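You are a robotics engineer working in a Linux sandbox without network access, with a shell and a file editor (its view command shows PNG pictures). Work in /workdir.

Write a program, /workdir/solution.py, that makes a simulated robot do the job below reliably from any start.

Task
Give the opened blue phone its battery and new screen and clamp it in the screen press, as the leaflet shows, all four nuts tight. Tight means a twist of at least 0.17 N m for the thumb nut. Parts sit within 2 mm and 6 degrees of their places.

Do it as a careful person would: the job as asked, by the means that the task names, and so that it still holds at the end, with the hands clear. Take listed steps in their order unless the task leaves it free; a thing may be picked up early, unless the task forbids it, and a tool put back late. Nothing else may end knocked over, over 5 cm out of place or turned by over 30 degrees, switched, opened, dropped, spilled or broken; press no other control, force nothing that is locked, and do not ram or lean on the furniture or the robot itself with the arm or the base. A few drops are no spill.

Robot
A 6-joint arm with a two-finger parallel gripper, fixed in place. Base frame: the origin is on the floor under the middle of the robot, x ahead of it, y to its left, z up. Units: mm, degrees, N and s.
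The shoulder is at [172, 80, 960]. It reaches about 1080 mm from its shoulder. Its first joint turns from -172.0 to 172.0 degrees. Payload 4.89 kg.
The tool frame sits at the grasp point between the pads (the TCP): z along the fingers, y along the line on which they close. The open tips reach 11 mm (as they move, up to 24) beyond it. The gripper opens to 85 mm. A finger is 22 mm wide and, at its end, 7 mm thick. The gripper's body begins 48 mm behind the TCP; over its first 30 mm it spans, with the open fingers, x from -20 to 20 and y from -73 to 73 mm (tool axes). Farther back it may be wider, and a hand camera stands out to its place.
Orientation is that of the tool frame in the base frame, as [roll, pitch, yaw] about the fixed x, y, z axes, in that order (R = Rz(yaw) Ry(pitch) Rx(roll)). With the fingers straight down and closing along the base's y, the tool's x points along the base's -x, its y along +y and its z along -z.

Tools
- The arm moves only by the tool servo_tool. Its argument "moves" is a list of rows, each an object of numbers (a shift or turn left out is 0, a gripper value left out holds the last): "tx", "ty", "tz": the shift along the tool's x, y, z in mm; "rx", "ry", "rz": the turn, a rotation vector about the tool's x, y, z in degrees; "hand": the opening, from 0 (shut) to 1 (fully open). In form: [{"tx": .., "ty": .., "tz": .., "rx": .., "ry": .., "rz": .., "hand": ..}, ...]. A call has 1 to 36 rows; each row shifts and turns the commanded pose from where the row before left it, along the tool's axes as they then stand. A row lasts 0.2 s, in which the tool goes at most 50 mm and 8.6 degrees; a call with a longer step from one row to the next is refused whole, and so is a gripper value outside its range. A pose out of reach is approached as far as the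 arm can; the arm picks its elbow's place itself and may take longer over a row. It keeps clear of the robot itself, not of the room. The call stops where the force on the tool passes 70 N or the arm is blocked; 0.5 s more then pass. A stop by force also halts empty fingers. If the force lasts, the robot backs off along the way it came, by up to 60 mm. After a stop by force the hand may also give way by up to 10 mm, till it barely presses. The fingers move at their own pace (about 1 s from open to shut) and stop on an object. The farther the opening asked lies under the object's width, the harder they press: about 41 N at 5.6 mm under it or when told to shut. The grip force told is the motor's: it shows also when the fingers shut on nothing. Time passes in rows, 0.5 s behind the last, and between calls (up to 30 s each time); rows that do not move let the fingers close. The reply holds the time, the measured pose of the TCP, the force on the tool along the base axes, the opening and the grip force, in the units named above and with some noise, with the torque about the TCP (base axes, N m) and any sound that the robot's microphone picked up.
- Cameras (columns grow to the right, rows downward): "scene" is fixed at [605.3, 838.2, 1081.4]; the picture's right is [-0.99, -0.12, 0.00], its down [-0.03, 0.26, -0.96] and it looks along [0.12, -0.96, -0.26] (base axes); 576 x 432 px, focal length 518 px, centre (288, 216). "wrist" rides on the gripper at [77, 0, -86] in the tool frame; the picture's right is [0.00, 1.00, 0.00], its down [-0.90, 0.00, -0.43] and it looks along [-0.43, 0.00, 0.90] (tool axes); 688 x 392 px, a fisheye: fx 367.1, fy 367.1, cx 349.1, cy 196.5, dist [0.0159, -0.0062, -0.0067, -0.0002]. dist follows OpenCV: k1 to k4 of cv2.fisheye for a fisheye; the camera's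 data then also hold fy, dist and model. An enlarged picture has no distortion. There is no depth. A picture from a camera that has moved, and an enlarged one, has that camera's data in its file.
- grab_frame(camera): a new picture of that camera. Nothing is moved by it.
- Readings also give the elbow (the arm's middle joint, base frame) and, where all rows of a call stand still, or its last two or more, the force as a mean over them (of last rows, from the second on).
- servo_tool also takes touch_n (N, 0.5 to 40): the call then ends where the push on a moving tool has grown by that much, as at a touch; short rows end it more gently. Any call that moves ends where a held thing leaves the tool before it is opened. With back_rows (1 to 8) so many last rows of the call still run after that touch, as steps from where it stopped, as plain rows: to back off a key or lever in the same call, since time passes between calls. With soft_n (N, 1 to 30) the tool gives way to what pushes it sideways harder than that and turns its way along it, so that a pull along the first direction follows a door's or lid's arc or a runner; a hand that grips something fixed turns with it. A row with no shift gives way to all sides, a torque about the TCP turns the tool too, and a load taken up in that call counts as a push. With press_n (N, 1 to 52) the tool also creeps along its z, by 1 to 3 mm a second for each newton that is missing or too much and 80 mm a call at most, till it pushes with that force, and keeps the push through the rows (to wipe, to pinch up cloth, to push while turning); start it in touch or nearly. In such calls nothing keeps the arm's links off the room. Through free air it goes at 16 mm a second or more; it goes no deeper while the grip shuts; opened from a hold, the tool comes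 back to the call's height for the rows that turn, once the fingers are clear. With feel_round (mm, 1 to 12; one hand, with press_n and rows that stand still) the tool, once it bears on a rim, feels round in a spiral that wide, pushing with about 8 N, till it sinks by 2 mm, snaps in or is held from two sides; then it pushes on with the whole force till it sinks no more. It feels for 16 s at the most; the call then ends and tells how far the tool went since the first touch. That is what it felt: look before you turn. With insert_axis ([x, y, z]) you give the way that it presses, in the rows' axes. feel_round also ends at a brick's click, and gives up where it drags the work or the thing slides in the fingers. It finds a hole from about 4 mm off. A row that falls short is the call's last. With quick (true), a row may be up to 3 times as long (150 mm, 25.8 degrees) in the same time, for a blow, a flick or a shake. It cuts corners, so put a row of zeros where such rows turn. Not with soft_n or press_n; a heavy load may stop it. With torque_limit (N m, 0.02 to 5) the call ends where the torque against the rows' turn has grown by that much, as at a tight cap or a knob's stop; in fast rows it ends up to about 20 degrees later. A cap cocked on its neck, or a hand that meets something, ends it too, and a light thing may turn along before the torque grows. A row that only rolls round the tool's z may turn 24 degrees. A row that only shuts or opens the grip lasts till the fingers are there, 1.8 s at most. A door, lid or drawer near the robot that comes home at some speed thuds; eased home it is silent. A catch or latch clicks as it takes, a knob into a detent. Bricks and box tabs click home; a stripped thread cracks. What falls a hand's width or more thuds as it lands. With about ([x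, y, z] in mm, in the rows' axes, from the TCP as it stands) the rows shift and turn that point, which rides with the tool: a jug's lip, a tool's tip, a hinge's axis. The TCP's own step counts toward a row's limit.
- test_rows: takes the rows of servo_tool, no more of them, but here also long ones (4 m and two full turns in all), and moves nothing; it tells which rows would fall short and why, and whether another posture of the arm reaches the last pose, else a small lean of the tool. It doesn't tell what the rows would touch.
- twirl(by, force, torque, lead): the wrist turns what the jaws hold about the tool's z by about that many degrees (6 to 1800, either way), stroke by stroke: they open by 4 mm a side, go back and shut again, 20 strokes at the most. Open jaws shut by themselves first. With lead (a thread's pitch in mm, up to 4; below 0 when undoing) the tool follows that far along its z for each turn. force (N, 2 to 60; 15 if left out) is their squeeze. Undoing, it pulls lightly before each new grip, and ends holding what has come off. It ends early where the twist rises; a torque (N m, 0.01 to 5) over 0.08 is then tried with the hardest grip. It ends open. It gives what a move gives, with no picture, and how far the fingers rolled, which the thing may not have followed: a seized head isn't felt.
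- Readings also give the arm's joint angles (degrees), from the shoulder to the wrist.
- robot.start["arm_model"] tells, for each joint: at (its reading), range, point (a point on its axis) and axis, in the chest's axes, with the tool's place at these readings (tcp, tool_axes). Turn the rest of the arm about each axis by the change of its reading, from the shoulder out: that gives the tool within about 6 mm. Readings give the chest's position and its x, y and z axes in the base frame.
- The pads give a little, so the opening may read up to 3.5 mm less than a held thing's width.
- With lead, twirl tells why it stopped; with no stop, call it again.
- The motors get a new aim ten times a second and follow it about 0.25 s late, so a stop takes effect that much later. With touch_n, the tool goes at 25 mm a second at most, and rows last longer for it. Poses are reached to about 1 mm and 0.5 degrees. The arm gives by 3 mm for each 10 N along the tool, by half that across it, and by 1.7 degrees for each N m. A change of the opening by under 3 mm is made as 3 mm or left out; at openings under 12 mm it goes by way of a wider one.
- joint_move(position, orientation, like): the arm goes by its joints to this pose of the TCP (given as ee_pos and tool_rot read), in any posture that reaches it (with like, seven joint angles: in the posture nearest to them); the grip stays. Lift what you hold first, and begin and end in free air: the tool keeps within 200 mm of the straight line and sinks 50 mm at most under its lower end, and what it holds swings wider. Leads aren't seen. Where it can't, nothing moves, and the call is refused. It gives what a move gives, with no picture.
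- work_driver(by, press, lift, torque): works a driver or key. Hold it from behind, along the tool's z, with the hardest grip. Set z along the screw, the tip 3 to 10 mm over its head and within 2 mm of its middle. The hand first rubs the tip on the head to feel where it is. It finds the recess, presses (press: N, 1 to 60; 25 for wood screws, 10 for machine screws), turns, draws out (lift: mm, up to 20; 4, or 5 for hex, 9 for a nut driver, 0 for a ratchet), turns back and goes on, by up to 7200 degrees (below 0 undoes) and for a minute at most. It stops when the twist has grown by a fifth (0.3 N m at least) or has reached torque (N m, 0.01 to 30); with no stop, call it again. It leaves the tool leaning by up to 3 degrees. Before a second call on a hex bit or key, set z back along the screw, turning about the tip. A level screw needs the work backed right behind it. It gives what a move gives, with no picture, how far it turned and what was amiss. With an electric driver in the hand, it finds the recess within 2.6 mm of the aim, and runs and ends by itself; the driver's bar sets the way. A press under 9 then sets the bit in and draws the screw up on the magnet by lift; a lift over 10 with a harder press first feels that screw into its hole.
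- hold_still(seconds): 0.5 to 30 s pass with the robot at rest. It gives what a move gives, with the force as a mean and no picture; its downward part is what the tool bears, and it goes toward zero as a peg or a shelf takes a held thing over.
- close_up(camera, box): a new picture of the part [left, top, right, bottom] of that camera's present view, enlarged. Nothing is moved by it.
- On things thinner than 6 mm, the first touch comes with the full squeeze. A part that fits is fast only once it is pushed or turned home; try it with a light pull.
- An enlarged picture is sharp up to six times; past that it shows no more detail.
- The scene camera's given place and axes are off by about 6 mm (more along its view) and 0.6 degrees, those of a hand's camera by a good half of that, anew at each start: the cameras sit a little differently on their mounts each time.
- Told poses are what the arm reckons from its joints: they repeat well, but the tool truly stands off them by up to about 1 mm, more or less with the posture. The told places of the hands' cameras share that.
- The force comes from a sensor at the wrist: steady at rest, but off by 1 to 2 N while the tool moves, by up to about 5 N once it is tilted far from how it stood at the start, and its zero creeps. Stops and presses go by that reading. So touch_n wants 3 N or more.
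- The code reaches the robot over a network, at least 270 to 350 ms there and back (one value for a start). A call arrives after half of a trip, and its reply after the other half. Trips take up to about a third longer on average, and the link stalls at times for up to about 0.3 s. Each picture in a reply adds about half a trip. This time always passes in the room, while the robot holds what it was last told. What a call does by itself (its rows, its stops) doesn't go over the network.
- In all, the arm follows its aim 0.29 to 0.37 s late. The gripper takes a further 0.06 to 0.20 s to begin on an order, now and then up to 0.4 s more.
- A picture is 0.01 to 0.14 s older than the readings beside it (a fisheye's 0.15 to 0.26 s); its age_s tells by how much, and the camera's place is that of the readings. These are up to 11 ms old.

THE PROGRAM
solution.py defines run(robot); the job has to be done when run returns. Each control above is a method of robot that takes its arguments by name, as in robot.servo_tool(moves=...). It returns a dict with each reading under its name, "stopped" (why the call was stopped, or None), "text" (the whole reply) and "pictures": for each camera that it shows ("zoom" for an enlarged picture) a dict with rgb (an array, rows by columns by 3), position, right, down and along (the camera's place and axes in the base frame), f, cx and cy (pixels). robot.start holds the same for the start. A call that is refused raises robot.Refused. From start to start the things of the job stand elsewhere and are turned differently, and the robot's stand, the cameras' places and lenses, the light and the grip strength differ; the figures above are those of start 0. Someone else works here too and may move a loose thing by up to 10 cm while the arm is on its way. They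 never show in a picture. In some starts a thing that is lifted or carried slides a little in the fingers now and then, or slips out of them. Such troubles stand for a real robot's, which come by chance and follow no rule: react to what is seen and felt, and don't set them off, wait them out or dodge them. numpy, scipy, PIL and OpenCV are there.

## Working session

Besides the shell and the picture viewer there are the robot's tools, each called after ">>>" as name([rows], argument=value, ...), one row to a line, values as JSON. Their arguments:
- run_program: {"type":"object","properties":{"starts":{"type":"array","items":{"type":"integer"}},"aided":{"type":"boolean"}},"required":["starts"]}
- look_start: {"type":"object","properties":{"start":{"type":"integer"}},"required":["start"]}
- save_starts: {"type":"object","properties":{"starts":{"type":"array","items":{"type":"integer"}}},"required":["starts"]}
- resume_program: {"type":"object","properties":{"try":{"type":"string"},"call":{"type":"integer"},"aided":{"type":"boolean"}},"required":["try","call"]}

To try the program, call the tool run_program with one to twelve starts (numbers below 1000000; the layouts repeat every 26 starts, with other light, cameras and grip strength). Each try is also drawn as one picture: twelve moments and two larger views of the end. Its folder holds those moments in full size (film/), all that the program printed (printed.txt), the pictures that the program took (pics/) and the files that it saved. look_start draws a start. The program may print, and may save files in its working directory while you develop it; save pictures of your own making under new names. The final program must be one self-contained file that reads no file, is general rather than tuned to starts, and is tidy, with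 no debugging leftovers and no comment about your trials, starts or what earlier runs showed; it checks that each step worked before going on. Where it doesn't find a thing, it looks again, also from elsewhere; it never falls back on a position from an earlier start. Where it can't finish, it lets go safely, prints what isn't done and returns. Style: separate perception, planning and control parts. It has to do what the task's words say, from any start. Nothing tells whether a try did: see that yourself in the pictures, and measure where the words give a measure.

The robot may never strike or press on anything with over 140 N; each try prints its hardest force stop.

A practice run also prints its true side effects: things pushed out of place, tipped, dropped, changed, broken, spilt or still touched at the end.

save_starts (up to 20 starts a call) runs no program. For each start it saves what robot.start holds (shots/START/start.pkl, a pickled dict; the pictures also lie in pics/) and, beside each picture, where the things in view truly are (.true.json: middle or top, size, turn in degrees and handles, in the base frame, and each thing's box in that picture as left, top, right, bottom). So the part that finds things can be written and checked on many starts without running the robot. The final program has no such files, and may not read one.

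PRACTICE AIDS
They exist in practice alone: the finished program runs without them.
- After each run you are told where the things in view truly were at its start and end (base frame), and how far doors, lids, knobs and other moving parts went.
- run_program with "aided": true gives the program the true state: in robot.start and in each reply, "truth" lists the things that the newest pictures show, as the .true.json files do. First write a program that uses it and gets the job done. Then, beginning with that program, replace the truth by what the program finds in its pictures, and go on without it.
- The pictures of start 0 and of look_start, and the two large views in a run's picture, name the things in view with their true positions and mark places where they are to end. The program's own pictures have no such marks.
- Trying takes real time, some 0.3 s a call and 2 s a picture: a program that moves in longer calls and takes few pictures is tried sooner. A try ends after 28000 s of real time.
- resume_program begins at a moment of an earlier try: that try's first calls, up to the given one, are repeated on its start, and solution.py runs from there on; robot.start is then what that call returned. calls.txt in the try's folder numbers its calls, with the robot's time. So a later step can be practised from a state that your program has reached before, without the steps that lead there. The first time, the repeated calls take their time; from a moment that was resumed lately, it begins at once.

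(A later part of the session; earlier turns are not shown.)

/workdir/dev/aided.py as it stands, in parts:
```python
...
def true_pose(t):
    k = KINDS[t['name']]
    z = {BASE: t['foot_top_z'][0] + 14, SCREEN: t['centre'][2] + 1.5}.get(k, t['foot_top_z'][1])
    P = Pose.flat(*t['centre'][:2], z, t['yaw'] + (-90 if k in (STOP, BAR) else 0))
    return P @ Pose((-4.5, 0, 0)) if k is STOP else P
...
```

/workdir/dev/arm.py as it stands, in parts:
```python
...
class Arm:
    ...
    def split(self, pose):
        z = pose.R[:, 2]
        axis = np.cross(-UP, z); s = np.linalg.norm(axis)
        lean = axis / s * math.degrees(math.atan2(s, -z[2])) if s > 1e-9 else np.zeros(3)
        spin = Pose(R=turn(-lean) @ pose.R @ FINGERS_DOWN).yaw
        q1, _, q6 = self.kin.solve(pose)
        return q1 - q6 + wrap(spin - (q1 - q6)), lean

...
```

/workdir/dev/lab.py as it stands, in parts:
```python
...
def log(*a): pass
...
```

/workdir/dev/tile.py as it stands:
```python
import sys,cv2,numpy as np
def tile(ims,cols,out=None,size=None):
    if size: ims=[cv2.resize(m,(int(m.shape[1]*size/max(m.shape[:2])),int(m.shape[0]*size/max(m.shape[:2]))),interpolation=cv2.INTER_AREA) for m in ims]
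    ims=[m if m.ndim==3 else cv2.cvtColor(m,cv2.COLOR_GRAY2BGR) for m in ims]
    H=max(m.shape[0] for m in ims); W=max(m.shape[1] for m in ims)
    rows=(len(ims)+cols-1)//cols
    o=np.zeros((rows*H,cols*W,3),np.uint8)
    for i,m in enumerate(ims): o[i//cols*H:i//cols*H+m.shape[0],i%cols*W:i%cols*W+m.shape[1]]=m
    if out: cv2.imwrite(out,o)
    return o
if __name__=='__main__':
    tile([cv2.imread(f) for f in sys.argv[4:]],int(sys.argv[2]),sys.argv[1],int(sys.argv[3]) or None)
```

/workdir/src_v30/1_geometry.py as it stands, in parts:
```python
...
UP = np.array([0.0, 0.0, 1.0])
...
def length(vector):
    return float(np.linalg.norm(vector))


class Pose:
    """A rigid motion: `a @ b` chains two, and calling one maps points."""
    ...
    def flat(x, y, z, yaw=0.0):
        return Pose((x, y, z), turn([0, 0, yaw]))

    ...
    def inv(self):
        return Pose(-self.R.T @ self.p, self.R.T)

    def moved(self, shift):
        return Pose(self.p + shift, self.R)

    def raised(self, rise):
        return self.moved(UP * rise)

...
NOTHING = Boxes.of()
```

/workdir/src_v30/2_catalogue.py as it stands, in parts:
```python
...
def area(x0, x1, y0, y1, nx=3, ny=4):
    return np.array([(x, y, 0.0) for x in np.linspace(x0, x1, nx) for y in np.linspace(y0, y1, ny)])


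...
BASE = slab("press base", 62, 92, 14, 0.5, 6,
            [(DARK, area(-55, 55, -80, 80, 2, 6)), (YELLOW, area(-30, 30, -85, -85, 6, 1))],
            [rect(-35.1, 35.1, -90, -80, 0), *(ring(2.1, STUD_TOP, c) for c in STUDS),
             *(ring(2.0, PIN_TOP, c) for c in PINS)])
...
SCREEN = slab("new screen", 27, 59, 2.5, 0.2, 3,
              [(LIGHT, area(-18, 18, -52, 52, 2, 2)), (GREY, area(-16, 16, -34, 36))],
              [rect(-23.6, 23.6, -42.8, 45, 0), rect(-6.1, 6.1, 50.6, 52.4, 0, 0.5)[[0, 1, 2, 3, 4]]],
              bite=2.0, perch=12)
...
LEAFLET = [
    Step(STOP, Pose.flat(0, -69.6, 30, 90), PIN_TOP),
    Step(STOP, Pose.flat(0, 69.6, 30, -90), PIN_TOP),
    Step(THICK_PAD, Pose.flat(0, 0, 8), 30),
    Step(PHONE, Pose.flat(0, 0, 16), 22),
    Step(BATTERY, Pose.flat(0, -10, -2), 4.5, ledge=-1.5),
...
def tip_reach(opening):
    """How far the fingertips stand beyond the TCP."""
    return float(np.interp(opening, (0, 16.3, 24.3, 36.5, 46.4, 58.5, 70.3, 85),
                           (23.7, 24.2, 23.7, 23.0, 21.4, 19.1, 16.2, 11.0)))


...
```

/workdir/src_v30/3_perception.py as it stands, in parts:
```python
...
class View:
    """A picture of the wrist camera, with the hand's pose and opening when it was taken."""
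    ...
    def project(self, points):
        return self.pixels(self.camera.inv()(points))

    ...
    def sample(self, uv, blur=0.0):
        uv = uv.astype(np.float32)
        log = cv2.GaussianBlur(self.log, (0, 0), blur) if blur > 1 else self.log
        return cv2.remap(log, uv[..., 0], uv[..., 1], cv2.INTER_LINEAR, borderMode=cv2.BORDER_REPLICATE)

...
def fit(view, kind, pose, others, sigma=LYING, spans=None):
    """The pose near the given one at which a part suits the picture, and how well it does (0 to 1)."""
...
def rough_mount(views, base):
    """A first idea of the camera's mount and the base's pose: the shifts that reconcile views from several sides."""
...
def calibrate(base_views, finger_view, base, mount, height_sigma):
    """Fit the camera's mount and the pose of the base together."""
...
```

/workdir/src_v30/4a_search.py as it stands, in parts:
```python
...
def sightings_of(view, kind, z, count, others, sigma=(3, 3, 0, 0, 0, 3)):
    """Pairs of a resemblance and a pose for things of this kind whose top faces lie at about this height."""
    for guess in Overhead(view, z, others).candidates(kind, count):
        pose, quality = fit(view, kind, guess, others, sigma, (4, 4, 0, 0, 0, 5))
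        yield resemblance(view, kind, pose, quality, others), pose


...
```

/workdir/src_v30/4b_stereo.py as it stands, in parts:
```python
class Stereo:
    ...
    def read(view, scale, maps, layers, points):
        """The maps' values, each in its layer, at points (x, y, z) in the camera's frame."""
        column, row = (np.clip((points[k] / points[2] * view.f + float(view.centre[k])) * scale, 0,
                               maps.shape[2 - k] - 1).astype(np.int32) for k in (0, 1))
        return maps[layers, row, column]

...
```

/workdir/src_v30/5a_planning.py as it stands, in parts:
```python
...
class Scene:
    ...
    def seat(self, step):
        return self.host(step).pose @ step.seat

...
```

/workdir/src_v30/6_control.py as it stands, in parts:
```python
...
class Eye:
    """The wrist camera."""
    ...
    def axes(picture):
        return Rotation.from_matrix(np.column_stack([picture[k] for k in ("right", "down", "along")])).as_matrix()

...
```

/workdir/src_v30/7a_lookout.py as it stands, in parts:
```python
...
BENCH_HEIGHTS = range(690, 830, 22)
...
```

```bash
cd /workdir; sed -n 405,572p solution.py; sed -n 1788,1970p solution.py
```

```text
def tint_of(log):
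    return log @ np.float32([[1, 0, 1 / 3], [-1, -1, 1 / 3], [0, 1, 1 / 3]])


class View:
    """A picture of the wrist camera, with the hand's pose and opening when it was taken."""

    def __init__(self, picture, tool, opening, mount):
        self.rgb = np.ascontiguousarray(picture["rgb"])
        self.log = cv2.GaussianBlur(np.log(self.rgb.astype(np.float32) + 20), (0, 0), 0.8)
        self.f, self.dist = picture["f"], picture.get("dist")
        self.centre = np.array([picture["cx"], picture["cy"]])
        self.tool, self.opening, self.mount = tool, opening, mount

    @property
    def camera(self):
        return self.tool @ self.mount

    def pixels(self, points):
        """Where points in the camera's own frame appear."""
        radius = np.hypot(points[..., 0], points[..., 1]) + 1e-9
        if self.dist is None:
            scale = 1 / np.maximum(points[..., 2], 1e-3)
        else:
            angle = np.arctan2(radius, points[..., 2])
            scale = angle * np.polyval([*self.dist[::-1], 1], angle * angle) / radius
        return self.centre + self.f * points[..., :2] * scale[..., None] - 0.5

    def project(self, points):
        return self.pixels(self.camera.inv()(points))

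    def contains(self, uv):
        return ((uv > 2) & (uv < np.array(self.rgb.shape[1::-1]) - 3)).all(-1)

    def sample(self, uv, blur=0.0):
        uv = uv.astype(np.float32)
        log = cv2.GaussianBlur(self.log, (0, 0), blur) if blur > 1 else self.log
        return cv2.remap(log, uv[..., 0], uv[..., 1], cv2.INTER_LINEAR, borderMode=cv2.BORDER_REPLICATE)

    @cached_property
    def cast(self):
        """What the light and the camera add to every tint, judged by the mat."""
        tints = tint_of(self.log[::4, ::4]).reshape(-1, 3)
        level = np.percentile(tints[:, 2], 85)
        on_mat = (np.abs(tints - [*MAT_TINT, level]) < [0.14, 0.13, 0.3]).all(1)
        return np.r_[np.median(tints[on_mat, :2], 0) - MAT_TINT if on_mat.mean() > 0.05 else (0, 0), level]

    def likeness(self, log, colour):
        """How well samples of this picture have the colour (0 to 1)."""
        tints = tint_of(log) - self.cast.astype(np.float32)
        low, high = np.array(colour, np.float32).T
        return np.exp(-(((tints - np.clip(tints, low, high)) / np.float32([0.07, 0.07, 0.15])) ** 2).sum(-1))

    def shows(self, points, others):
        """Which points are in the picture and hidden neither by the hand nor by the others."""
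        screens = (hand_solid(self.opening).at(self.tool) + others).grown([0.7, 0.7, 0])
        return self.contains(self.project(points)) & ~screens.hide(points, self.camera.p)


def visible_edges(view, kind, pose, others):
    edges = kind.edges
    eye = pose.inv()(view.camera.p)
    rays = eye - edges[:, :3]
    wall_shown = (np.cross(edges[:, 3:6], UP) * rays).sum(1) / rays[:, 2]
    sliver = (edges[:, 7] == CREST) & (wall_shown > 0) & (wall_shown < 0.12)
    behind = kind.solid.grown([-0.15, -0.15, -0.8]).hide(edges[:, :3], eye)
    return edges[~sliver & ~behind & view.shows(pose(edges[:, :3]), others)]


def in_picture(view, edges, pose):
    """The pixels, half-length vectors and normals of edges whose frame has this pose in the camera's."""
    uv = view.pixels(pose(edges[:, :3]))
    along = view.pixels(pose(edges[:, :3] + edges[:, 3:6] * edges[:, 6:7])) - uv
    return uv, along, along[:, ::-1] * [-1, 1] / np.linalg.norm(along, axis=1)[:, None]


def edge_maps(log):
    """For each direction of the normal, how clearly an edge runs through each pixel (0 to 1)."""
    gx, gy = (cv2.Sobel(log, cv2.CV_32F, *order, scale=0.25) for order in ((1, 0), (0, 1)))
    xx, xy, yy = (gx * gx).sum(2), (gx * gy).sum(2), (gy * gy).sum(2)
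    angles = np.arange(DIRECTIONS) * np.pi / DIRECTIONS
    across = np.sqrt(np.abs([math.cos(a) ** 2 * xx + math.sin(2 * a) * xy + math.sin(a) ** 2 * yy for a in angles]))
    strength = np.maximum(across - 1.2 * np.roll(across, DIRECTIONS // 2, 0), 0)
    return strength / (strength + 0.1)


def direction_of(normals):
    return np.rint(np.arctan2(normals[..., 1], normals[..., 0]) * DIRECTIONS / np.pi).astype(int) % DIRECTIONS


def sweep(view, edges, pose, spans, steps=8):
    """The pose on a grid within the spans (shifts, then turns) whose edges suit the picture best."""
    local = view.camera.inv() @ pose
    uv, _, normals = in_picture(view, edges, local)
    free = np.nonzero(spans)[0]
    flow = np.array([(view.pixels(local.nudged(np.eye(6)[k] * 0.1)(edges[:, :3])) - uv) * 10 for k in free])
    grid = np.array(list(itertools.product(np.linspace(-1, 1, 2 * steps + 1), repeat=len(free))))
    stride = max(np.linalg.norm(f, axis=1).mean() * spans[k] for f, k in zip(flow, free)) / steps
    scale = min(1.0, 1.2 / stride)
    maps = edge_maps(cv2.resize(view.log, None, fx=scale, fy=scale, interpolation=cv2.INTER_AREA))
    moved = uv + np.tensordot(grid * spans[free], flow, 1)
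    at = np.clip(((moved + 0.5) * scale).astype(int), 0, np.array(maps.shape[:0:-1]) - 1)
    scores = maps[direction_of(normals), at[..., 1], at[..., 0]].mean(1) - 0.01 * (grid ** 2).sum(1)
    step = np.zeros(6)
    step[free] = grid[scores.argmax()] * spans[free]
    return pose.nudged(step)


def match_edges(view, edges, pose, reach_mm):
    """For each sample the best picture edge within reach: its pixel, normal, clearness and px per mm."""
    uv, along, normals = in_picture(view, edges, pose)
    per_mm = view.f / np.linalg.norm(pose(edges[:, :3]), axis=1)
    reach = np.maximum(reach_mm * per_mm, 2.0)
    offsets = np.arange(-int(reach.max()) - 3, int(reach.max()) + 4)
    across = uv[:, None] + offsets[:, None] * normals[:, None]
    profile = np.mean([view.sample(across + k * along[:, None]) for k in (-1, -0.5, 0, 0.5, 1)], 0)
    slope = np.linalg.norm(profile[:, 2:] - profile[:, :-2], axis=2)
    before, here, after, offsets = slope[:, :-2], slope[:, 1:-1], slope[:, 2:], offsets[2:-2]
    merit = (here >= before) * (here > after) * here / (here + 0.15) * np.exp(-1.4 * (offsets / reach[:, None]) ** 2)
    best = np.arange(len(uv)), merit.argmax(1)
    bend = np.minimum((before - 2 * here + after)[best], -1e-6)
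    offset = offsets[best[1]] + np.clip(0.5 * (before - after)[best] / bend, -0.5, 0.5)
    clearness = (merit[best] > 0) * here[best] ** 2 / (here[best] ** 2 + 0.06 ** 2)
    return uv + offset[:, None] * normals, normals, clearness, per_mm


def register(sightings, place, sigma, reaches):
    """Fit numbers x, with prior spread sigma, so that the model edges fall on the pictures' edges.

    A sighting is a view with edges; place(x) gives each one's pose in its camera's frame.
    Returns x and the share of the edges that were found in place.
    """
    free, x = np.nonzero(sigma)[0], np.zeros(len(sigma))
    for reach in reaches:
        matches = [match_edges(view, edges, pose, reach) for (view, edges), pose in zip(sightings, place(x))]
        clearness, per_mm = (np.concatenate([m[k] for m in matches]) for k in (2, 3))

        def misses(values):
            return np.concatenate([((view.pixels(pose(edges[:, :3])) - m[0]) * m[1]).sum(1)
                                   for (view, edges), pose, m in zip(sightings, place(values), matches)])

        first = miss = misses(x)
        jacobian = np.stack([(misses(x + np.eye(len(x))[k] * 0.01) - first) * 100 for k in free], 1)
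        for _ in range(8):
            outlying = (miss / np.maximum(0.5 * reach * per_mm, 1.0)) ** 2
            weight = clearness / (1 + outlying) ** 2 / (1 + (0.6 * per_mm) ** 2)
            step = -np.linalg.solve(jacobian.T @ (jacobian * weight[:, None]) + np.diag(sigma[free] ** -2.0),
                                    jacobian.T @ (weight * first) + x[free] / sigma[free] ** 2)
            miss = first + jacobian @ step
        x[free] += step
    return x, float((clearness * np.exp(-0.5 * (miss / np.maximum(0.35 * per_mm, 0.8)) ** 2)).mean())


def fit(view, kind, pose, others, sigma=LYING, spans=None):
    """The pose near the given one at which a part suits the picture, and how well it does (0 to 1)."""
    sigma = np.array(sigma, float) * [1, 1, 1, 1, 1, kind.period > 0]
    edges = visible_edges(view, kind, pose, others)
    if spans is not None and len(edges) >= 12:
        pose = sweep(view, edges, pose, np.array(spans, float) * (sigma > 0))
        edges = visible_edges(view, kind, pose, others)
    if len(edges) < 12:
        return pose, 0.0
    local = view.camera.inv() @ pose
    x, quality = register([(view, edges)], lambda x: [local.nudged(x)], sigma, (1.5, 1.0, 0.6, 0.6))
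    return pose.nudged(x), quality

class Hands:
    """Takes, carries and sets down the parts, and turns the nuts."""

    def __init__(self, arm, lookout):
        self.arm, self.reach, self.lookout, self.eye = arm, arm.reach, lookout, lookout.eye
        self.held = None        # the thing in the fingers, and its grasp

    @property
    def scene(self):
        return self.lookout.scene

    def held_solid(self, margin=0.0):
        thing, grasp = self.held
        return thing.kind.solid.grown(margin).at(self.arm.pose @ grasp.tool.inv())

    def clear_height(self, goal):
        """The height of the TCP at which the hand, and what it holds, pass over everything on the way to the goal."""
        hanging = max(25.0, *(pose.p[2] - whole_hand(pose, FULL_OPENING).bottom for pose in (self.arm.aim, goal)))
        if not self.held:
            return self.scene.top() + 10 + hanging
        offsets = self.held_solid().corners() - self.arm.pose.p
        lowest = np.linalg.norm(offsets, axis=1).max() if self.held[1].awkward else -offsets[:, 2].min()
        return self.scene.top(self.held[0]) + 10 + max(hanging, lowest)

    def go_over(self, pose, opening=None, rise=0.0):
        """Travel to above the pose, high enough to clear everything."""
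        height = self.clear_height(pose)
        self.arm.travel(pose.raised(max(rise, height - pose.p[2])), height, opening)

    def back_off(self, rise=0.0):
        aim = self.arm.aim
        self.arm.travel(aim.raised(max(rise, self.clear_height(aim) - aim.p[2])), 0)

    def step_back(self):
        self.back_off(45)
        self.arm.jaws(FULL_OPENING)

    def ease_to(self, pose, force=8):
        """Go warily to a pose in what should be free air; returns whether something was met."""
        return self.arm.follow(self.arm.route([pose], 5.0), touch_n=force) is not None

    def shut_on(self, thing, grasp):
        kind = thing.kind
        if self.arm.grip(grasp.width, 5.6 if kind.thin else 8 if kind.soft else FULL_OPENING):
            self.held, thing.steady = (thing, grasp), False
        return self.held is not None

    def let_go(self, slack):
        self.arm.jaws(self.held[1].width + slack)
        self.held = None

    # ---- parts that lie level ------------------------------------------------------

    def pick(self, thing, grasp):
        kind, arm = thing.kind, self.arm

        def at_part():
            return grasp.arrival(thing.pose)

        self.go_over(at_part(), grasp.opening, grasp.bite + 12)
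        if self.ease_to(at_part().raised(grasp.bite + 10)):
            raise Trouble(f"the hand met something over the {kind.name}")
        view = self.eye.look(thing.solid.grown(4).corners())
        pose, quality = self.lookout.see(thing, view, (2, 2, 0.3, 0, 0, 1.5), (2.5, 2.5, 0, 0, 0, 1.5))
        if quality < SEEN:
            raise Trouble(f"the {kind.name} is no longer under the hand")
        thing.pose = pose
        # A thin part that has left its perch is only taken well if the fingertips feel what it lies on.
        sounding = kind.thin and abs(pose.p[2] - self.scene.mat - kind.perch - kind.height) > 3
        if arm.feel_along([at_part().raised(grasp.bite + 2.5), at_part().raised(-5 * sounding)], 6):
            rise = arm.pose.p[2] - at_part().p[2]
            if rise > min(3.0, grasp.bite - 1):
                raise Trouble(f"the fingers met something beside the {kind.name}")
            thing.pose = pose.raised(rise + min(1.2, kind.height - grasp.bite))
        arm.settle(at_part(), (1, 1, 0.3 if grasp.bite < 4 else 0.7), 1)
        off = at_part().inv() @ arm.pose
        if not self.shut_on(thing, grasp):
            raise Trouble(f"the {kind.name} is not between the fingers")
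        grasp.tool = grasp.tool @ Pose(off.p * [1, 0, 1], turn(turn_of(off.R) * [0, 1, 0]))

    def setting_down(self, goal):
        """The hand's pose that puts the held part at the goal; upright if it has swung too far in the fingers."""
        thing, grasp = self.held
        end = goal @ grasp.tool
        if can_deliver(self.scene, self.reach, thing, end, grasp.width, -1.0):
            return end
        return self.reach.within(hand_pose(end.p, spin_and_lean(end)[0]))

    def set_down(self, end, rest):
        """Lower the held part until it bears and let it go; returns whether it bore where it should."""
        thing, _ = self.held
        if not self.ease_to(end.raised(8), 6):
            self.arm.feel_along([end.raised(-12)], 6)
        in_place = self.arm.pose.p[2] < end.p[2] + 4
        if not in_place:
            self.scene.taken += thing.kind.solid.at(rest)
        thing.pose = rest
        self.let_go(8)
        return in_place

    def park(self, goal):
        """Set the held part down on the mat."""
        thing, grasp = self.held
        self.go_over(self.setting_down(goal))
        with suppress(Trouble):
            self.lookout.see_held(self.eye.look(self.held_solid(8).corners()), thing, grasp)
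        thing.steady = self.set_down(self.setting_down(goal), goal)

    def put_away(self):
        """Set the held part down, as it hangs, at the nearest free place."""
        (thing, grasp), scene = self.held, self.scene
        thing.pose, grasp.awkward = self.arm.pose @ grasp.tool.inv(), True
        lowered = Pose(UP * (scene.mat - thing.solid.bottom))
        for goal, _ in parking_places(scene, self.reach, thing):
            shift = Pose.flat(*goal.p[:2], 0, goal.yaw - thing.pose.yaw) @ lowered.moved(-thing.pose.p * [1, 1, 0])
            end = shift @ self.arm.pose
            if arm_fits(scene, self.reach, end) and hand_clearance(end, grasp.width + 8, scene.solids(thing)) > 3:
                break
        else:
            shift = lowered
        end = shift @ self.arm.pose
        self.go_over(end)
        self.set_down(end, shift @ thing.pose)
        self.back_off()

    def line_up(self, step, target):
        """Bring the held part to just over what guides it into its seat, correcting by sight on the way down."""
        thing, grasp = self.held
        arm = self.arm
        rises = [step.lead_in + 5, step.lead_in + 2] if step.ledge is None else [step.lead_in + 3, 3.5, 0]
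        self.go_over(target())
        for rise in rises:
            view = self.eye.look(np.r_[self.scene.base.solid.corners(), self.held_solid(8).corners()])
            self.lookout.see_held(view, thing, grasp)
            self.lookout.see_base(view)
            if not can_deliver(self.scene, self.reach, thing, target(), grasp.width, -1.0):
                raise Trouble(f"the {thing.kind.name} has slid too far in the fingers")
            here = target().raised(max(arm.aim.p[2] - target().p[2], rise + 2))
            if arm.follow(arm.route([here, target().raised(rise)], 5.0), touch_n=8):
                raise Trouble(f"the {thing.kind.name} met something over its seat")
        arm.settle(target().raised(rises[-1]), *(((0.4, 0.4, 1), 0.3) if rises[-1] else ((0.25, 0.25, 0.3), 0.2)))

    def push_home(self, end):
        """Lower the held part until it bears, easing it past a catch; returns whether it got there."""
        for _ in range(3):
            self.arm.feel_along([end.raised(-2)], 7)
            above = self.arm.pose.p[2] - end.p[2]
            if above < 1.3 or above > 8:
                break
            pressed = end.raised(above - 2.5)
            self.arm.follow([pressed.moved(1.3 * heading(a)) for a in range(0, 540, 60)] + [pressed], touch_n=18)
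            above = self.arm.pose.p[2] - end.p[2]
        return above < 1.3

    def place(self, step, goal):
        """Carry the held part to its seat and let it go there; returns whether it went home."""
        thing, grasp = self.held
        turned = self.scene.seat(step).inv() @ goal

        def target():
            return letting_go(self.scene, step, self.scene.seat(step) @ turned @ grasp.tool, grasp.width)

        for _ in range(3):
            self.line_up(step, target)
            if step.ledge is not None or self.push_home(target().raised(THREAD_START if thing.kind is NUT else 0)):
                break
        else:
            self.put_away()
            return False
        thing.pose = self.scene.seat(step) @ turned
        if thing.kind is NUT and length(spin_and_lean(self.arm.aim)[1]) < 1.5:
            self.spin_down(thing, FREE_RUN)
        else:
            self.let_go(3.2 if thing.kind is BATTERY else 5)
        self.step_back()
        return True

    # ---- parts that lie awkwardly --------------------------------------------------

    def draw_out(self):
        """Draw the open fingers back along their length."""
        self.arm.move(self.reach.within(backed(self.arm.aim)))
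```

```bash
cd /workdir; sed -n 2072,2290p solution.py; cat dev/mkpress.py; sed -n 934,950p solution.py; grep -n "245\b\|248\b" runs/038_start83/calls.txt | head
```

```text
class Job:
    """Works through the leaflet, and recovers from mishaps."""

    def __init__(self, robot):
        self.arm = Arm(robot)
        self.reach = self.arm.reach
        self.lookout = Lookout(self.arm)
        self.hands = Hands(self.arm, self.lookout)
        self.done = {}              # the steps that are done, each with its part
        self.failures = Counter()   # for each means, how often it has failed on the part in work
        self.misfits = 0            # how often the part in work has reached its seat without going in
        self.last_seen = None       # where the part in work was last
        self.stirred = False        # whether a mishap may have moved what is in the press
        self.twists = np.zeros(len(STUDS))      # what each nut took when it was last turned

    @property
    def scene(self):
        return self.lookout.scene

    @property
    def to_do(self):
        return [step for step in LEAFLET if step not in self.done]

    def tick_off(self, thing, step):
        thing.fitted, self.done[step] = True, thing
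        self.failures, self.misfits, self.scene.tried = Counter(), 0, []

    # ---- the means to get a part in; each returns whether it had a plan ------------

    def fit_in(self, thing, step):
        if way := self.misfits < 2 and plan_fitting(self.scene, self.reach, thing, step):
            self.hands.pick(thing, way[0])
            self.failures.clear()
            if self.hands.place(step, way[1]) and self.lookout.is_seated(thing, step):
                self.tick_off(thing, step)
            else:
                self.misfits += 1
        return way

    def bring_near(self, thing, step):
        if way := plan_parking(self.scene, self.reach, thing, step):
            self.hands.pick(thing, way[0])
            self.hands.park(way[1])
            self.failures.clear()
        return way

    def hook(self, thing, step):
        if way := plan_hooking(self.scene, self.reach, thing):
            self.hands.shove(thing, *way)
            self.lookout.take_stock(step.kind, thing.middle)
        return way

    def rescue(self, thing, step):
        if way := plan_rescue(self.scene, self.reach, thing):
            self.hands.rescue(thing, *way)
            self.failures.clear()
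        return way

    def drag(self, thing, step):
        if way := plan_sliding(self.scene, self.reach, thing, dragging_starts):
            self.hands.drag(thing, *way)
            self.lookout.take_stock(step.kind, thing.middle)
        return way

    def shove(self, thing, step):
        if way := plan_sliding(self.scene, self.reach, thing, shoving_starts):
            self.hands.shove(thing, *way)
            self.lookout.take_stock(step.kind, thing.middle)
        return way

    # ---- the steps -----------------------------------------------------------------

    def finish_in_place(self, thing, step):
        """Deal with a part that lies at its seat already; returns whether it is in."""
        if length((self.scene.seat(step).p - thing.pose.p)[:2]) > 4 or thing.pose.tilt > 12:
            return False
        view = self.lookout.see_press()
        off = self.scene.seat(step).inv() @ thing.pose
        if thing.kind is NUT and length(off.p[:2]) < 2.5 and 2 < off.p[2] < THREAD_START + 2.5:
            thing.pose = self.scene.seat(step).raised(off.p[2])
            self.hands.screw_on(thing, off.p[2])
            if not self.lookout.is_seated(thing, step):
                raise Trouble("the nut does not run down its stud")
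            return True
        return self.lookout.settle_seat(view, thing, step)

    def check_press(self):
        """Take back the steps whose parts lie uppermost, unless these are plainly still in their seats."""
        parts = list(self.done.values())
        uppermost = [step for k, step in enumerate(self.done) if step.kind is not NUT
                     and all(parts[k].solid.gap(later.solid) > 2.5 for later in parts[k + 1:])]
        self.lookout.see_press()
        for step in uppermost:
            if self.misfits >= 2 or not self.lookout.is_seated(self.done[step], step):
                self.done.pop(step).fitted = False
        self.stirred = False
        if self.misfits >= 2:
            self.misfits = 0

    def choose(self, step):
        """The part to use: one that is sure, has been handled, is on the press or at its seat, or is the nearest."""
        scene = self.scene
        if not scene.loose(step.kind):
            raise Trouble(f"no {step.kind.name} was found")
        return min(scene.loose(step.kind), key=lambda thing: (
            thing.score <= LIKELY, thing.steady, not scene.on_press(thing),
            length(thing.pose.p - scene.seat(step).p) > 15, self.reach.polar(thing.pose.p)[0]))

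    def try_step(self, step):
        """One move towards getting a part in: by the first means that has a plan and has not failed too often."""
        thing = self.choose(step)
        if (self.stirred or self.misfits >= 2) and not self.scene.on_press(thing):
            self.check_press()
            if step is not self.to_do[0]:
                return
        self.last_seen = thing.middle
        self.lookout.inspect(thing)
        self.last_seen = thing.middle
        if self.finish_in_place(thing, step):
            return self.tick_off(thing, step)
        self.stirred |= self.scene.on_press(thing)
        choice = [self.fit_in, self.bring_near, self.hook] * thing.pose.level + [self.rescue, self.drag, self.shove]
        for means in sorted(choice, key=lambda means: self.failures[means] // 2):
            self.failures[means] += 1
            if means(thing, step):
                return
            self.failures[means] -= 1
        raise Trouble(f"there is no way to take the {step.kind.name}")

    def tighten(self):
        """Go round the nuts crosswise, so that the bars stay level, until all stay tight."""
        nuts, tight_laps = [self.done[step] for step in LEAFLET if step.kind is NUT], 0
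        for lap in range(20):
            # Fingers that slip on the knurl show less than the nut holds, so the margin shrinks in the end.
            wanted = TIGHT + TWIST_MARGIN / (1 + lap // 8)
            typical = min(wanted, np.median(self.twists))
            self.lookout.see_press()
            self.twists, angles = np.array([self.hands.turn_nut(nut, wanted, twist, typical)
                                            for nut, twist in zip(nuts, self.twists)]).T
            tight_laps = tight_laps + 1 if self.twists.min() >= wanted else 0
            if tight_laps >= (2 if angles.max() < 9 else 3):
                return

    def review(self):
        """Check the finished press: the parts that still show are in their seats, and the nuts are tight."""
        view = self.lookout.see_press()
        self.done = {step: thing for step, thing in self.done.items()
                     if step.kind not in (STOP, PLATE, BAR, NUT) or self.lookout.stays_seated(view, thing, step)}
        if self.to_do:
            raise Trouble("a part has left its seat")
        if self.twists.min() < TIGHT:
            raise Trouble("the fingers slip on a nut before it is tight")

    def free_hand(self):
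        """After a mishap: raise the hand and set down what it still holds."""
        hands, arm = self.hands, self.arm
        if hands.held and not arm.holding:
            self.scene.things.remove(hands.held[0])
            self.last_seen, hands.held = arm.pose.p, None
        if not hands.held:
            arm.jaws(arm.opening + 5)
        hands.back_off()
        if hands.held:
            hands.put_away()

    def work(self):
        """Put the parts in and tighten the nuts."""
        attempts, mishap = Counter(), None
        while attempts[len(self.done)] < ATTEMPTS:
            step = (self.to_do or LEAFLET[-1:])[0]
            attempts[len(self.done)] += 1 if self.scene.loose(step.kind) or not mishap else 7
            try:
                if mishap:
                    self.free_hand()
                    self.lookout.take_stock(step.kind, self.last_seen)
                    mishap = None
                if not self.to_do:
                    return self.tighten()
                self.try_step(step)
            except MISHAPS as trouble:
                print(f"Looking again because {trouble}.")
                mishap, self.stirred = trouble, True
        raise mishap or Trouble("no attempt worked")

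    def get_ready(self):
        for attempts_left in (2, 1, 0):
            try:
                self.lookout.get_bearings()
                self.last_seen = self.scene.base.pose.p
                return self.lookout.find_parts()
            except MISHAPS:
                if not attempts_left:
                    raise

    def withdraw(self):
        """End with empty fingers, clear of the work."""
        for _ in range(3):
            with suppress(*MISHAPS):
                if self.scene:
                    self.free_hand()
                self.arm.travel(self.arm.aim.raised(100), 0)
                return

    def run(self):
        try:
            self.get_ready()
            self.work()
            self.review()
            print(f"The phone is clamped in the press, with at least {self.twists.min():.2f} N m on each nut.")
        except MISHAPS as trouble:
            to_do = [f"putting in the {step.kind.name}" for step in self.to_do]
            to_do += ["tightening the nuts"] if self.twists.min() < TIGHT else []
            print(f"Stopped because {trouble}. Not done: {', '.join(to_do) or 'the last check'}.")
        finally:
            self.withdraw()


def run(robot):
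    Job(robot).run()
# usage: mkpress.py RUN START -> dev/press.py (get_ready with every part in its seat; mount from the run's pictures)
import base64
exec(open('/workdir/dev/lab.py').read())
run,start=sys.argv[1:3]
st=pickle.load(open(f'/workdir/shots/{start}/start.pkl','rb'))
pose0=Pose(st['ee_pos'],Rotation.from_euler('xyz',st['tool_rot'],degrees=True).as_matrix()); lens=st['pictures']['wrist']
told=pose0.inv()@Pose(lens['position'],Eye.axes(lens))
def view(f,opening=85):
    j=json.load(open(f)); j['rgb']=cv2.imread(f[:-5]+'.png')[:,:,::-1]
    if 'dist' in j: j['dist']=np.array(j['dist'])
    return View(j,Pose(j['position'],Eye.axes(j))@told.inv(),opening,told)
Z=sorted(glob.glob(f'/workdir/runs/{run}/pics/*_zoom.json'))
views=[view(f) for f in Z[:4]]; fingers=view(Z[4],45)
T=[t for c in('scene','wrist') for t in json.load(open(f'/workdir/shots/{start}/pics/000_{c}.true.json'))['things'] if t['name']=='press base'][0]
b0=true_pose(T); far=view(sorted(glob.glob(f'/workdir/runs/{run}/pics/*_wrist.json'))[1]); b1=max([s for z in BENCH_HEIGHTS for s in sightings_of(far, BASE, z, 1, NOTHING, (5, 5, 15, 0, 0, 3))],key=lambda s:s[0])[1]
base,mount,q=calibrate(views+[far],fingers,*rough_mount(views,b1),5.0); rise=b0.p[2]-base.p[2]
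base,mount,q=calibrate(views+[far],fingers,base.raised(rise),mount.moved(-UP*rise),0); print(b0,base,mount,q)
st['pictures']={'wrist':dict(lens,rgb=lens['rgb'].shape)}
open('/workdir/dev/press.py','w').write(f'''
import base64
_START = pickle.loads(base64.b64decode({base64.b64encode(pickle.dumps(st))!r}))
_START['pictures']['wrist']['rgb'] = np.zeros(_START['pictures']['wrist']['rgb'], np.uint8)
_Spy.start = _START
def _ready(self):
    self.arm.note(self.arm.robot._r.start); self.arm.aim = self.arm.pose
    sc = Scene(Pose({base.p.tolist()}, {base.R.tolist()})); self.lookout.scene = sc; self.lookout.eye.mount = Pose({mount.p.tolist()}, {mount.R.tolist()})
    sc.outline = cv2.convexHull(np.float32(sc.base.solid.grown(200).corners()[:, :2])); self.last_seen = sc.base.pose.p
    for step in LEAFLET:
        t = Thing(step.kind, sc.seat(step), True); sc.things.append(t); self.done[step] = t
Job.get_ready = _ready
''')
for v in views: v.mount=mount
cv2.imwrite('/tmp/a.png',np.hstack([cv2.resize(draw(v,[(BASE,base,(0,255,0))]),(450,450)) for v in views]))
for v in views: print(v.tool, fit(v,BASE,base,NOTHING,(5,5,1,0,0,3),(5,5,0,0,0,4)))
    def host(self, step):
        return next(t for t in self.things if t.fitted and t.kind is (BASE if step.ledge is None else PHONE))

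    def seat(self, step):
        return self.host(step).pose @ step.seat

    def nearest_seat(self, step, pose):
        """The seat, turned the way that is most like the pose."""
        return min(alike(step.kind, self.seat(step)), key=lambda seat: abs(wrap(seat.yaw - pose.yaw)))

    def sits(self, step, pose):
        """Whether a part at this pose is in its seat, as far as the camera can tell."""
        off = self.nearest_seat(step, pose).inv() @ pose
        highest_corner = abs(off.p[2]) + np.abs(off.R[2, :2]) @ step.kind.halves[:2]
        square = abs(off.yaw) < 3 or not step.kind.period
        return length(off.p[:2]) < 1.8 and highest_corner < 2.4 and off.tilt < 6 and square

245:245 596.8 s servo_tool
248:248 607.5 s servo_tool
537:537 1248.5 s servo_tool
```

```bash
cd /workdir; nproc; ls runs | grep -E "^03[0-8]" | tr '\n' ' '; echo; ls shots | tr '\n' ' '; echo; cat dev/lab.py | head -50
cat > /tmp/collect.py <<'E'
import sys,os
run=sys.argv[1]; S=run.split('start')[1]
exec(open('/workdir/dev/lab.py').read())
cv2.setNumThreads(1)
st=pickle.load(open(f'/workdir/shots/{S}/start.pkl','rb'))
pose0=Pose(st['ee_pos'],Rotation.from_euler('xyz',st['tool_rot'],degrees=True).as_matrix()); lens=st['pictures']['wrist']
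told=pose0.inv()@Pose(lens['position'],Eye.axes(lens))
def view(f,opening=85):
    j=json.load(open(f)); j['rgb']=cv2.imread(f[:-5]+'.png')[:,:,::-1]
    if 'dist' in j: j['dist']=np.array(j['dist'])
    return View(j,Pose(j['position'],Eye.axes(j))@told.inv(),opening,told)
num=lambda f:int(f.split('/')[-1].split('_')[0])
Z=sorted(glob.glob(f'/workdir/runs/{run}/pics/*_zoom.json'),key=num); W=sorted(glob.glob(f'/workdir/runs/{run}/pics/*_wrist.json'),key=num)
views=[view(f) for f in Z[:4]]; fingers=view(Z[4],45)
far=view([w for w in W if num(w)<num(Z[0])][-1])
s,b0=max([s for z in BENCH_HEIGHTS for s in sightings_of(far, BASE, z, 1, NOTHING, (5, 5, 15, 0, 0, 3))],key=lambda s:s[0])
base,mount,q=calibrate(views+[far],fingers,*rough_mount(views,b0),5.0); rise=756-base.p[2]
base,mount,q=calibrate(views+[far],fingers,base.raised(rise),mount.moved(-UP*rise),0)
TT=[t for c in('scene','wrist') for t in json.load(open(f'/workdir/shots/{S}/pics/000_{c}.true.json'))['things'] if t['name']=='new screen']
out=[]; seat=base@LEAFLET[3].seat@LEAFLET[5].seat
for f in Z[5:]:
    v=view(f); v.mount=mount
    g=v.log.mean(2); h,w=g.shape
    opts=[]
    if TT:
        t=true_pose(TT[0])
        if length((v.tool.p-t.p)[:2])<60: opts.append(('laid',t,85,(3,3,.3,0,0,3),(5,5,0,0,0,4)))
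    if length((v.tool.p-base.p)[:2])<45 and v.tool.p[2]>seat.p[2]+35: opts.append(('seated',seat,85,(1,1,1.5,1,1,1),None))
    if length((v.tool.p-base.p)[:2])<25 and v.tool.p[2]<seat.p[2]+90:
        opts.append(('held',Pose(np.r_[seat.p[:2],v.tool.p[2]-tip_reach(54)+2],seat.R),54,(3,3,1,1,1,2),(4,4,2,0,0,0)))
    for name,p,op,sig,sp in opts:
        v.opening=op
        # quick test: white ends, dark middle
        a=v.sample(v.project(p(area(-16,16,-52,52,2,2)))[None]).mean(); b=v.sample(v.project(p(area(-16,16,-30,30)))[None]).mean()
        if a-b<0.4: continue
        r=[fit(v,SCREEN,p@Pose.flat(0,0,0,k),NOTHING,sig,sp) for k in (0,180)]
        if max(x[1] for x in r)>0.6: out.append(dict(run=run,f=f,name=name,opening=op,mount=(mount.p,mount.R),tool=(v.tool.p,v.tool.R),fits=[(x[0].p,x[0].R,x[1]) for x in r]))
pickle.dump(out,open(f'/tmp/col/{run}.pkl','wb'))
print(run,' '.join(f"{o['name'][0]}{num(o['f'])}:{o['fits'][0][2]:.2f}/{o['fits'][1][2]:.2f}" for o in out))
E
mkdir -p /tmp/col; time (ls runs | grep -E "^038" | xargs -P $(nproc) -n1 env OMP_NUM_THREADS=1 OPENBLAS_NUM_THREADS=1 python3 /tmp/collect.py 2>&1 | tail -30)
```

```text
2
030_start65 031_start27 031_start30 031_start35 031_start39 031_start42 031_start45 031_start46 031_start49 031_start51 031_start64 031_start66 031_start70 032_start46 033_start46 034_start84 034_start85 034_start86 034_start87 034_start88 034_start89 034_start90 034_start91 034_start92 034_start93 034_start94 034_start95 036_start91 037_start91 038_start100 038_start101 038_start78 038_start79 038_start80 038_start81 038_start82 038_start83 038_start96 038_start97 038_start98 038_start99 
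0 1 10 100 101 11 12 13 14 15 16 17 18 19 2 20 21 22 23 24 25 3 4 5 6 7 78 79 8 80 81 82 83 84 9 91 96 97 98 99 
import sys,json,pickle,time,os,glob; os.chdir('/tmp'); _out=sys.stdout; sys.path.insert(0,'/workdir/dev')
exec(compile(''.join(open(f).read() for f in sorted(glob.glob('/workdir/src/[0-9]*.py'))),'all','exec'))
exec(open('/workdir/dev/aided.py').read().split('def aided_stock')[0])
from tile import tile
np.set_printoptions(suppress=True, precision=2, linewidth=200)
Pose.__repr__ = lambda s: f"<{s.p[0]:.2f} {s.p[1]:.2f} {s.p[2]:.2f} r {turn_of(s.R)[0]:.1f} {turn_of(s.R)[1]:.1f} yaw {s.yaw:.2f}>"
def log(*a): pass
def load_view(run,n):
    d=pickle.load(open(f'/workdir/runs/{run}/v{n:03d}.pkl','rb'))
    return View(dict(rgb=cv2.imdecode(d['jpg'],1)[:,:,::-1],f=d['f'],cx=d['cx'],cy=d['cy'],dist=d['dist']),Pose(*d['tool']),d['opening'],Pose(*d['mount']))
def load_fits(run):
    f=open(f'/workdir/runs/{run}/fits.pkl','rb'); o=[]
    while True:
        try: n,k,p,b,a,kw,r,q=pickle.load(f); o.append((n,KINDS[k],Pose(*p),Boxes(*b),a,kw,Pose(*r),q))
        except EOFError: return o
def load_survey(f):
    d=pickle.load(open(f,'rb')); v=View(d['pic'],Pose(*d['tool']),d['opening'],Pose(*d['mount'])); v.truth=d['truth']; v.base=Pose(*d['base']) if 'base' in d else None; return v
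def draw(view,items,scale=1):
    c=cv2.resize(view.rgb[:,:,::-1].copy(),None,fx=scale,fy=scale)
    for kind,p,col in items:
        for u in view.project(p(visible_edges(view,kind,p,NOTHING)[:,:3])): cv2.circle(c,tuple(np.rint(((u+.5)*scale-.5)*16).astype(int)),12,col,-1,cv2.LINE_AA,4)
    return c
def load_drop(f):
    d=pickle.load(open(f,'rb')); d['name']=f.split('start')[-1].replace('/drop',':')[:-4]
    d['views']=[View(dict(rgb=cv2.imdecode(v['jpg'],1)[:,:,::-1],f=v['f'],cx=v['cx'],cy=v['cy'],dist=v['dist']),Pose(*v['tool']),v['opening'],Pose(*v['mount'])) for v in d['views']]
    d['k']=KINDS[d['kind']]; d['things']=[Thing(KINDS[n],Pose(p,R),f) for n,p,R,f in d['things']]
    seen=[]
    for t in d['truth']:
        if t['name']==d['kind'] and not any(t['centre']==u['centre'] for u in seen): seen.append(t)
    d['true']=sorted(seen,key=lambda t:length(np.array(t['centre'][:2])-d['spot'][:2]))
    return d
DROPS=sorted(glob.glob('/workdir/runs/025_start*/drop*.pkl'))
def crop(view,point,half,items=(),size=260):
    u=view.project(np.array([point],float))[0]; s=view.f/length(view.camera.p-point)*half; k=size/(2*s)
    c=cv2.warpAffine(view.rgb[:,:,::-1].copy(),np.array([[k,0,size/2-k*u[0]],[0,k,size/2-k*u[1]]]),(size,size),flags=cv2.INTER_CUBIC)
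    for kind,p,col in items:
        for w in view.project(p(visible_edges(view,kind,p,NOTHING)[:,:3])): cv2.circle(c,tuple(np.rint(((w-u)*k+size/2)*16).astype(int)),12,col,-1,cv2.LINE_AA,4)
    return c
def load_scene(run, d):
    if not isinstance(d, dict): d=pickle.load(open(f'/workdir/runs/{run}/{d}.pkl','rb'))
    things=[Thing(KINDS[n],Pose(p,R),f,s,st) for n,p,R,f,s,st,_ in d['things']]
    sc=Scene(things[0].pose); sc.things=things; sc.base=things[0]; sc.outline=d['outline']; sc.board=Boxes(*d['board']); sc.taken=Boxes(*d['taken']); sc.tried=[Pose(*p) for p in d['tried']]
    th=next((t for t,x in zip(things,d['things']) if x[-1]),None)
    return sc,Reach(pickle.load(open(f'/workdir/runs/{run}/start.pkl','rb'))),th
Traceback (most recent call last):
  File "/tmp/collect.py", line 14, in <module>
    views=[view(f) for f in Z[:4]]; fingers=view(Z[4],45)
                                                 ~^^^
IndexError: list index out of range
Traceback (most recent call last):
  File "/tmp/collect.py", line 14, in <module>
    views=[view(f) for f in Z[:4]]; fingers=view(Z[4],45)
                                                 ~^^^
IndexError: list index out of range
Traceback (most recent call last):
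  File "/tmp/collect.py", line 14, in <module>
    views=[view(f) for f in Z[:4]]; fingers=view(Z[4],45)
                                                 ~^^^
IndexError: list index out of range
Traceback (most recent call last):
  File "/tmp/collect.py", line 14, in <module>
    views=[view(f) for f in Z[:4]]; fingers=view(Z[4],45)
                                                 ~^^^
IndexError: list index out of range
Traceback (most recent call last):
  File "/tmp/collect.py", line 14, in <module>
    views=[view(f) for f in Z[:4]]; fingers=view(Z[4],45)
                                                 ~^^^
IndexError: list index out of range
Traceback (most recent call last):
  File "/tmp/collect.py", line 14, in <module>
    views=[view(f) for f in Z[:4]]; fingers=view(Z[4],45)
                                                 ~^^^
IndexError: list index out of range
real	0m2.351s
user	0m4.256s
sys	0m0.374s
```

```bash
cd /workdir; for r in runs/038* runs/034*; do echo $r $(ls $r/pics 2>/dev/null | wc -l); done; ls /tmp/n_*.png /tmp/o_*.png; ls /tmp/col; ls -la runs/038_start83 | head; df -h /workdir /tmp
```

```text
runs/038_start100 264
runs/038_start101 278
runs/038_start78 218
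runs/038_start79 210
runs/038_start80 194
runs/038_start81 206
runs/038_start82 202
runs/038_start83 246
runs/038_start96 266
runs/038_start97 196
runs/038_start98 226
runs/038_start99 240
runs/034_start84 466
runs/034_start85 212
runs/034_start86 224
runs/034_start87 228
runs/034_start88 246
runs/034_start89 334
runs/034_start90 214
runs/034_start91 214
runs/034_start92 214
runs/034_start93 226
runs/034_start94 294
runs/034_start95 240
/tmp/n_100.png
/tmp/n_101.png
/tmp/n_78.png
/tmp/n_79.png
/tmp/n_80.png
/tmp/n_81.png
/tmp/n_82.png
/tmp/n_83.png
/tmp/n_96.png
/tmp/n_97.png
/tmp/n_98.png
/tmp/n_99.png
/tmp/o_100.png
/tmp/o_83.png
/tmp/o_99.png
total 1472
drwxr-xr-x   4 agent agent    4096 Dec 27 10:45 .
drwxr-xr-x 141 agent agent    4096 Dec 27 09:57 ..
-rw-r--r--   1 agent agent   17068 Jan  1  1970 calls.txt
drwxr-xr-x   2 agent agent    4096 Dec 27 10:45 film
-rw-r--r--   1 agent agent 1339029 Jan  1  1970 film.png
drwxr-xr-x   2 agent agent   12288 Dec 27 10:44 pics
-rw-r--r--   1 agent agent     135 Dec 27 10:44 printed.txt
-rw-r--r--   1 agent agent  115121 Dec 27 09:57 solution.py
Filesystem      Size  Used Avail Use% Mounted on
/dev/vda        252G   15G   67G  19% /
/dev/vda        252G   15G   67G  19% /
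```

```bash
cd /workdir; python3 - <<'E'
s=open('/tmp/collect.py').read()
s=s.replace("run=sys.argv[1]; S=run.split('start')[1]\nexec(open('/workdir/dev/lab.py').read())","exec(open('/workdir/dev/lab.py').read())\nrun=sys.argv[1]; S=run.split('start')[1]")
open('/tmp/collect.py','w').write(s)
E
time (ls runs | grep -E "^038" | xargs -P 2 -n1 env OMP_NUM_THREADS=1 OPENBLAS_NUM_THREADS=1 python3 /tmp/collect.py 2>&1 | tail -30)
```

```text
038_start101 l213:0.97/0.78 l216:0.96/0.81 h328:0.94/0.78 h330:0.95/0.80 h332:0.95/0.77 s338:0.91/0.81
038_start100 l221:0.98/0.83 l225:0.97/0.84 h229:0.92/0.78 h231:0.96/0.80 h233:0.95/0.80 s246:0.97/0.83
038_start78 l202:0.95/0.84 l205:0.97/0.75 h211:0.90/0.79 h213:0.88/0.78 h215:0.90/0.78 s231:0.88/0.80
038_start79 l181:0.97/0.81 l184:0.96/0.76 h188:0.94/0.80 h191:0.95/0.80 h193:0.95/0.80 s201:0.98/0.82
038_start80 l171:0.96/0.84 l174:0.94/0.78 h179:0.86/0.75 h181:0.85/0.75 h183:0.85/0.73 s199:0.88/0.80
038_start81 l190:0.97/0.82 l193:0.94/0.80 h197:0.90/0.76 h199:0.91/0.77 h202:0.93/0.78 s207:0.91/0.80
038_start82 l179:0.96/0.81 l183:0.95/0.81 h189:0.96/0.81 h192:0.98/0.86 h194:0.97/0.80 s203:0.96/0.84
038_start83 l245:0.93/0.80 l248:0.95/0.76 h256:0.77/0.85 h258:0.75/0.82 h260:0.72/0.81 s278:0.74/0.92
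038_start96 l207:0.98/0.79 l210:0.96/0.82 h214:0.90/0.79 h217:0.94/0.80 h219:0.94/0.78 s231:0.90/0.81
038_start97 l176:0.97/0.79 l179:0.95/0.80 h183:0.94/0.79 h186:0.92/0.79 h188:0.90/0.76 s195:0.98/0.84
038_start98 l192:0.98/0.85 l196:0.96/0.82 h201:0.94/0.78 h203:0.96/0.80 h205:0.94/0.78 s217:0.92/0.80
038_start99 l183:0.97/0.82 l186:0.97/0.82 h192:0.92/0.78 h194:0.93/0.80 h196:0.95/0.80 s215:0.96/0.81
real	0m59.564s
user	1m46.117s
sys	0m7.502s
```

>>> save_starts(starts=[85,86,87,88,89,90,92,93,94,95])

```text
shots/85: start.pkl, pics/000_scene.true.json, pics/000_wrist.true.json
shots/86: start.pkl, pics/000_scene.true.json, pics/000_wrist.true.json
shots/87: start.pkl, pics/000_scene.true.json, pics/000_wrist.true.json
shots/88: start.pkl, pics/000_scene.true.json, pics/000_wrist.true.json
shots/89: start.pkl, pics/000_scene.true.json, pics/000_wrist.true.json
shots/90: start.pkl, pics/000_scene.true.json, pics/000_wrist.true.json
shots/92: start.pkl, pics/000_scene.true.json, pics/000_wrist.true.json
shots/93: start.pkl, pics/000_scene.true.json, pics/000_wrist.true.json
shots/94: start.pkl, pics/000_scene.true.json, pics/000_wrist.true.json
shots/95: start.pkl, pics/000_scene.true.json, pics/000_wrist.true.json
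```

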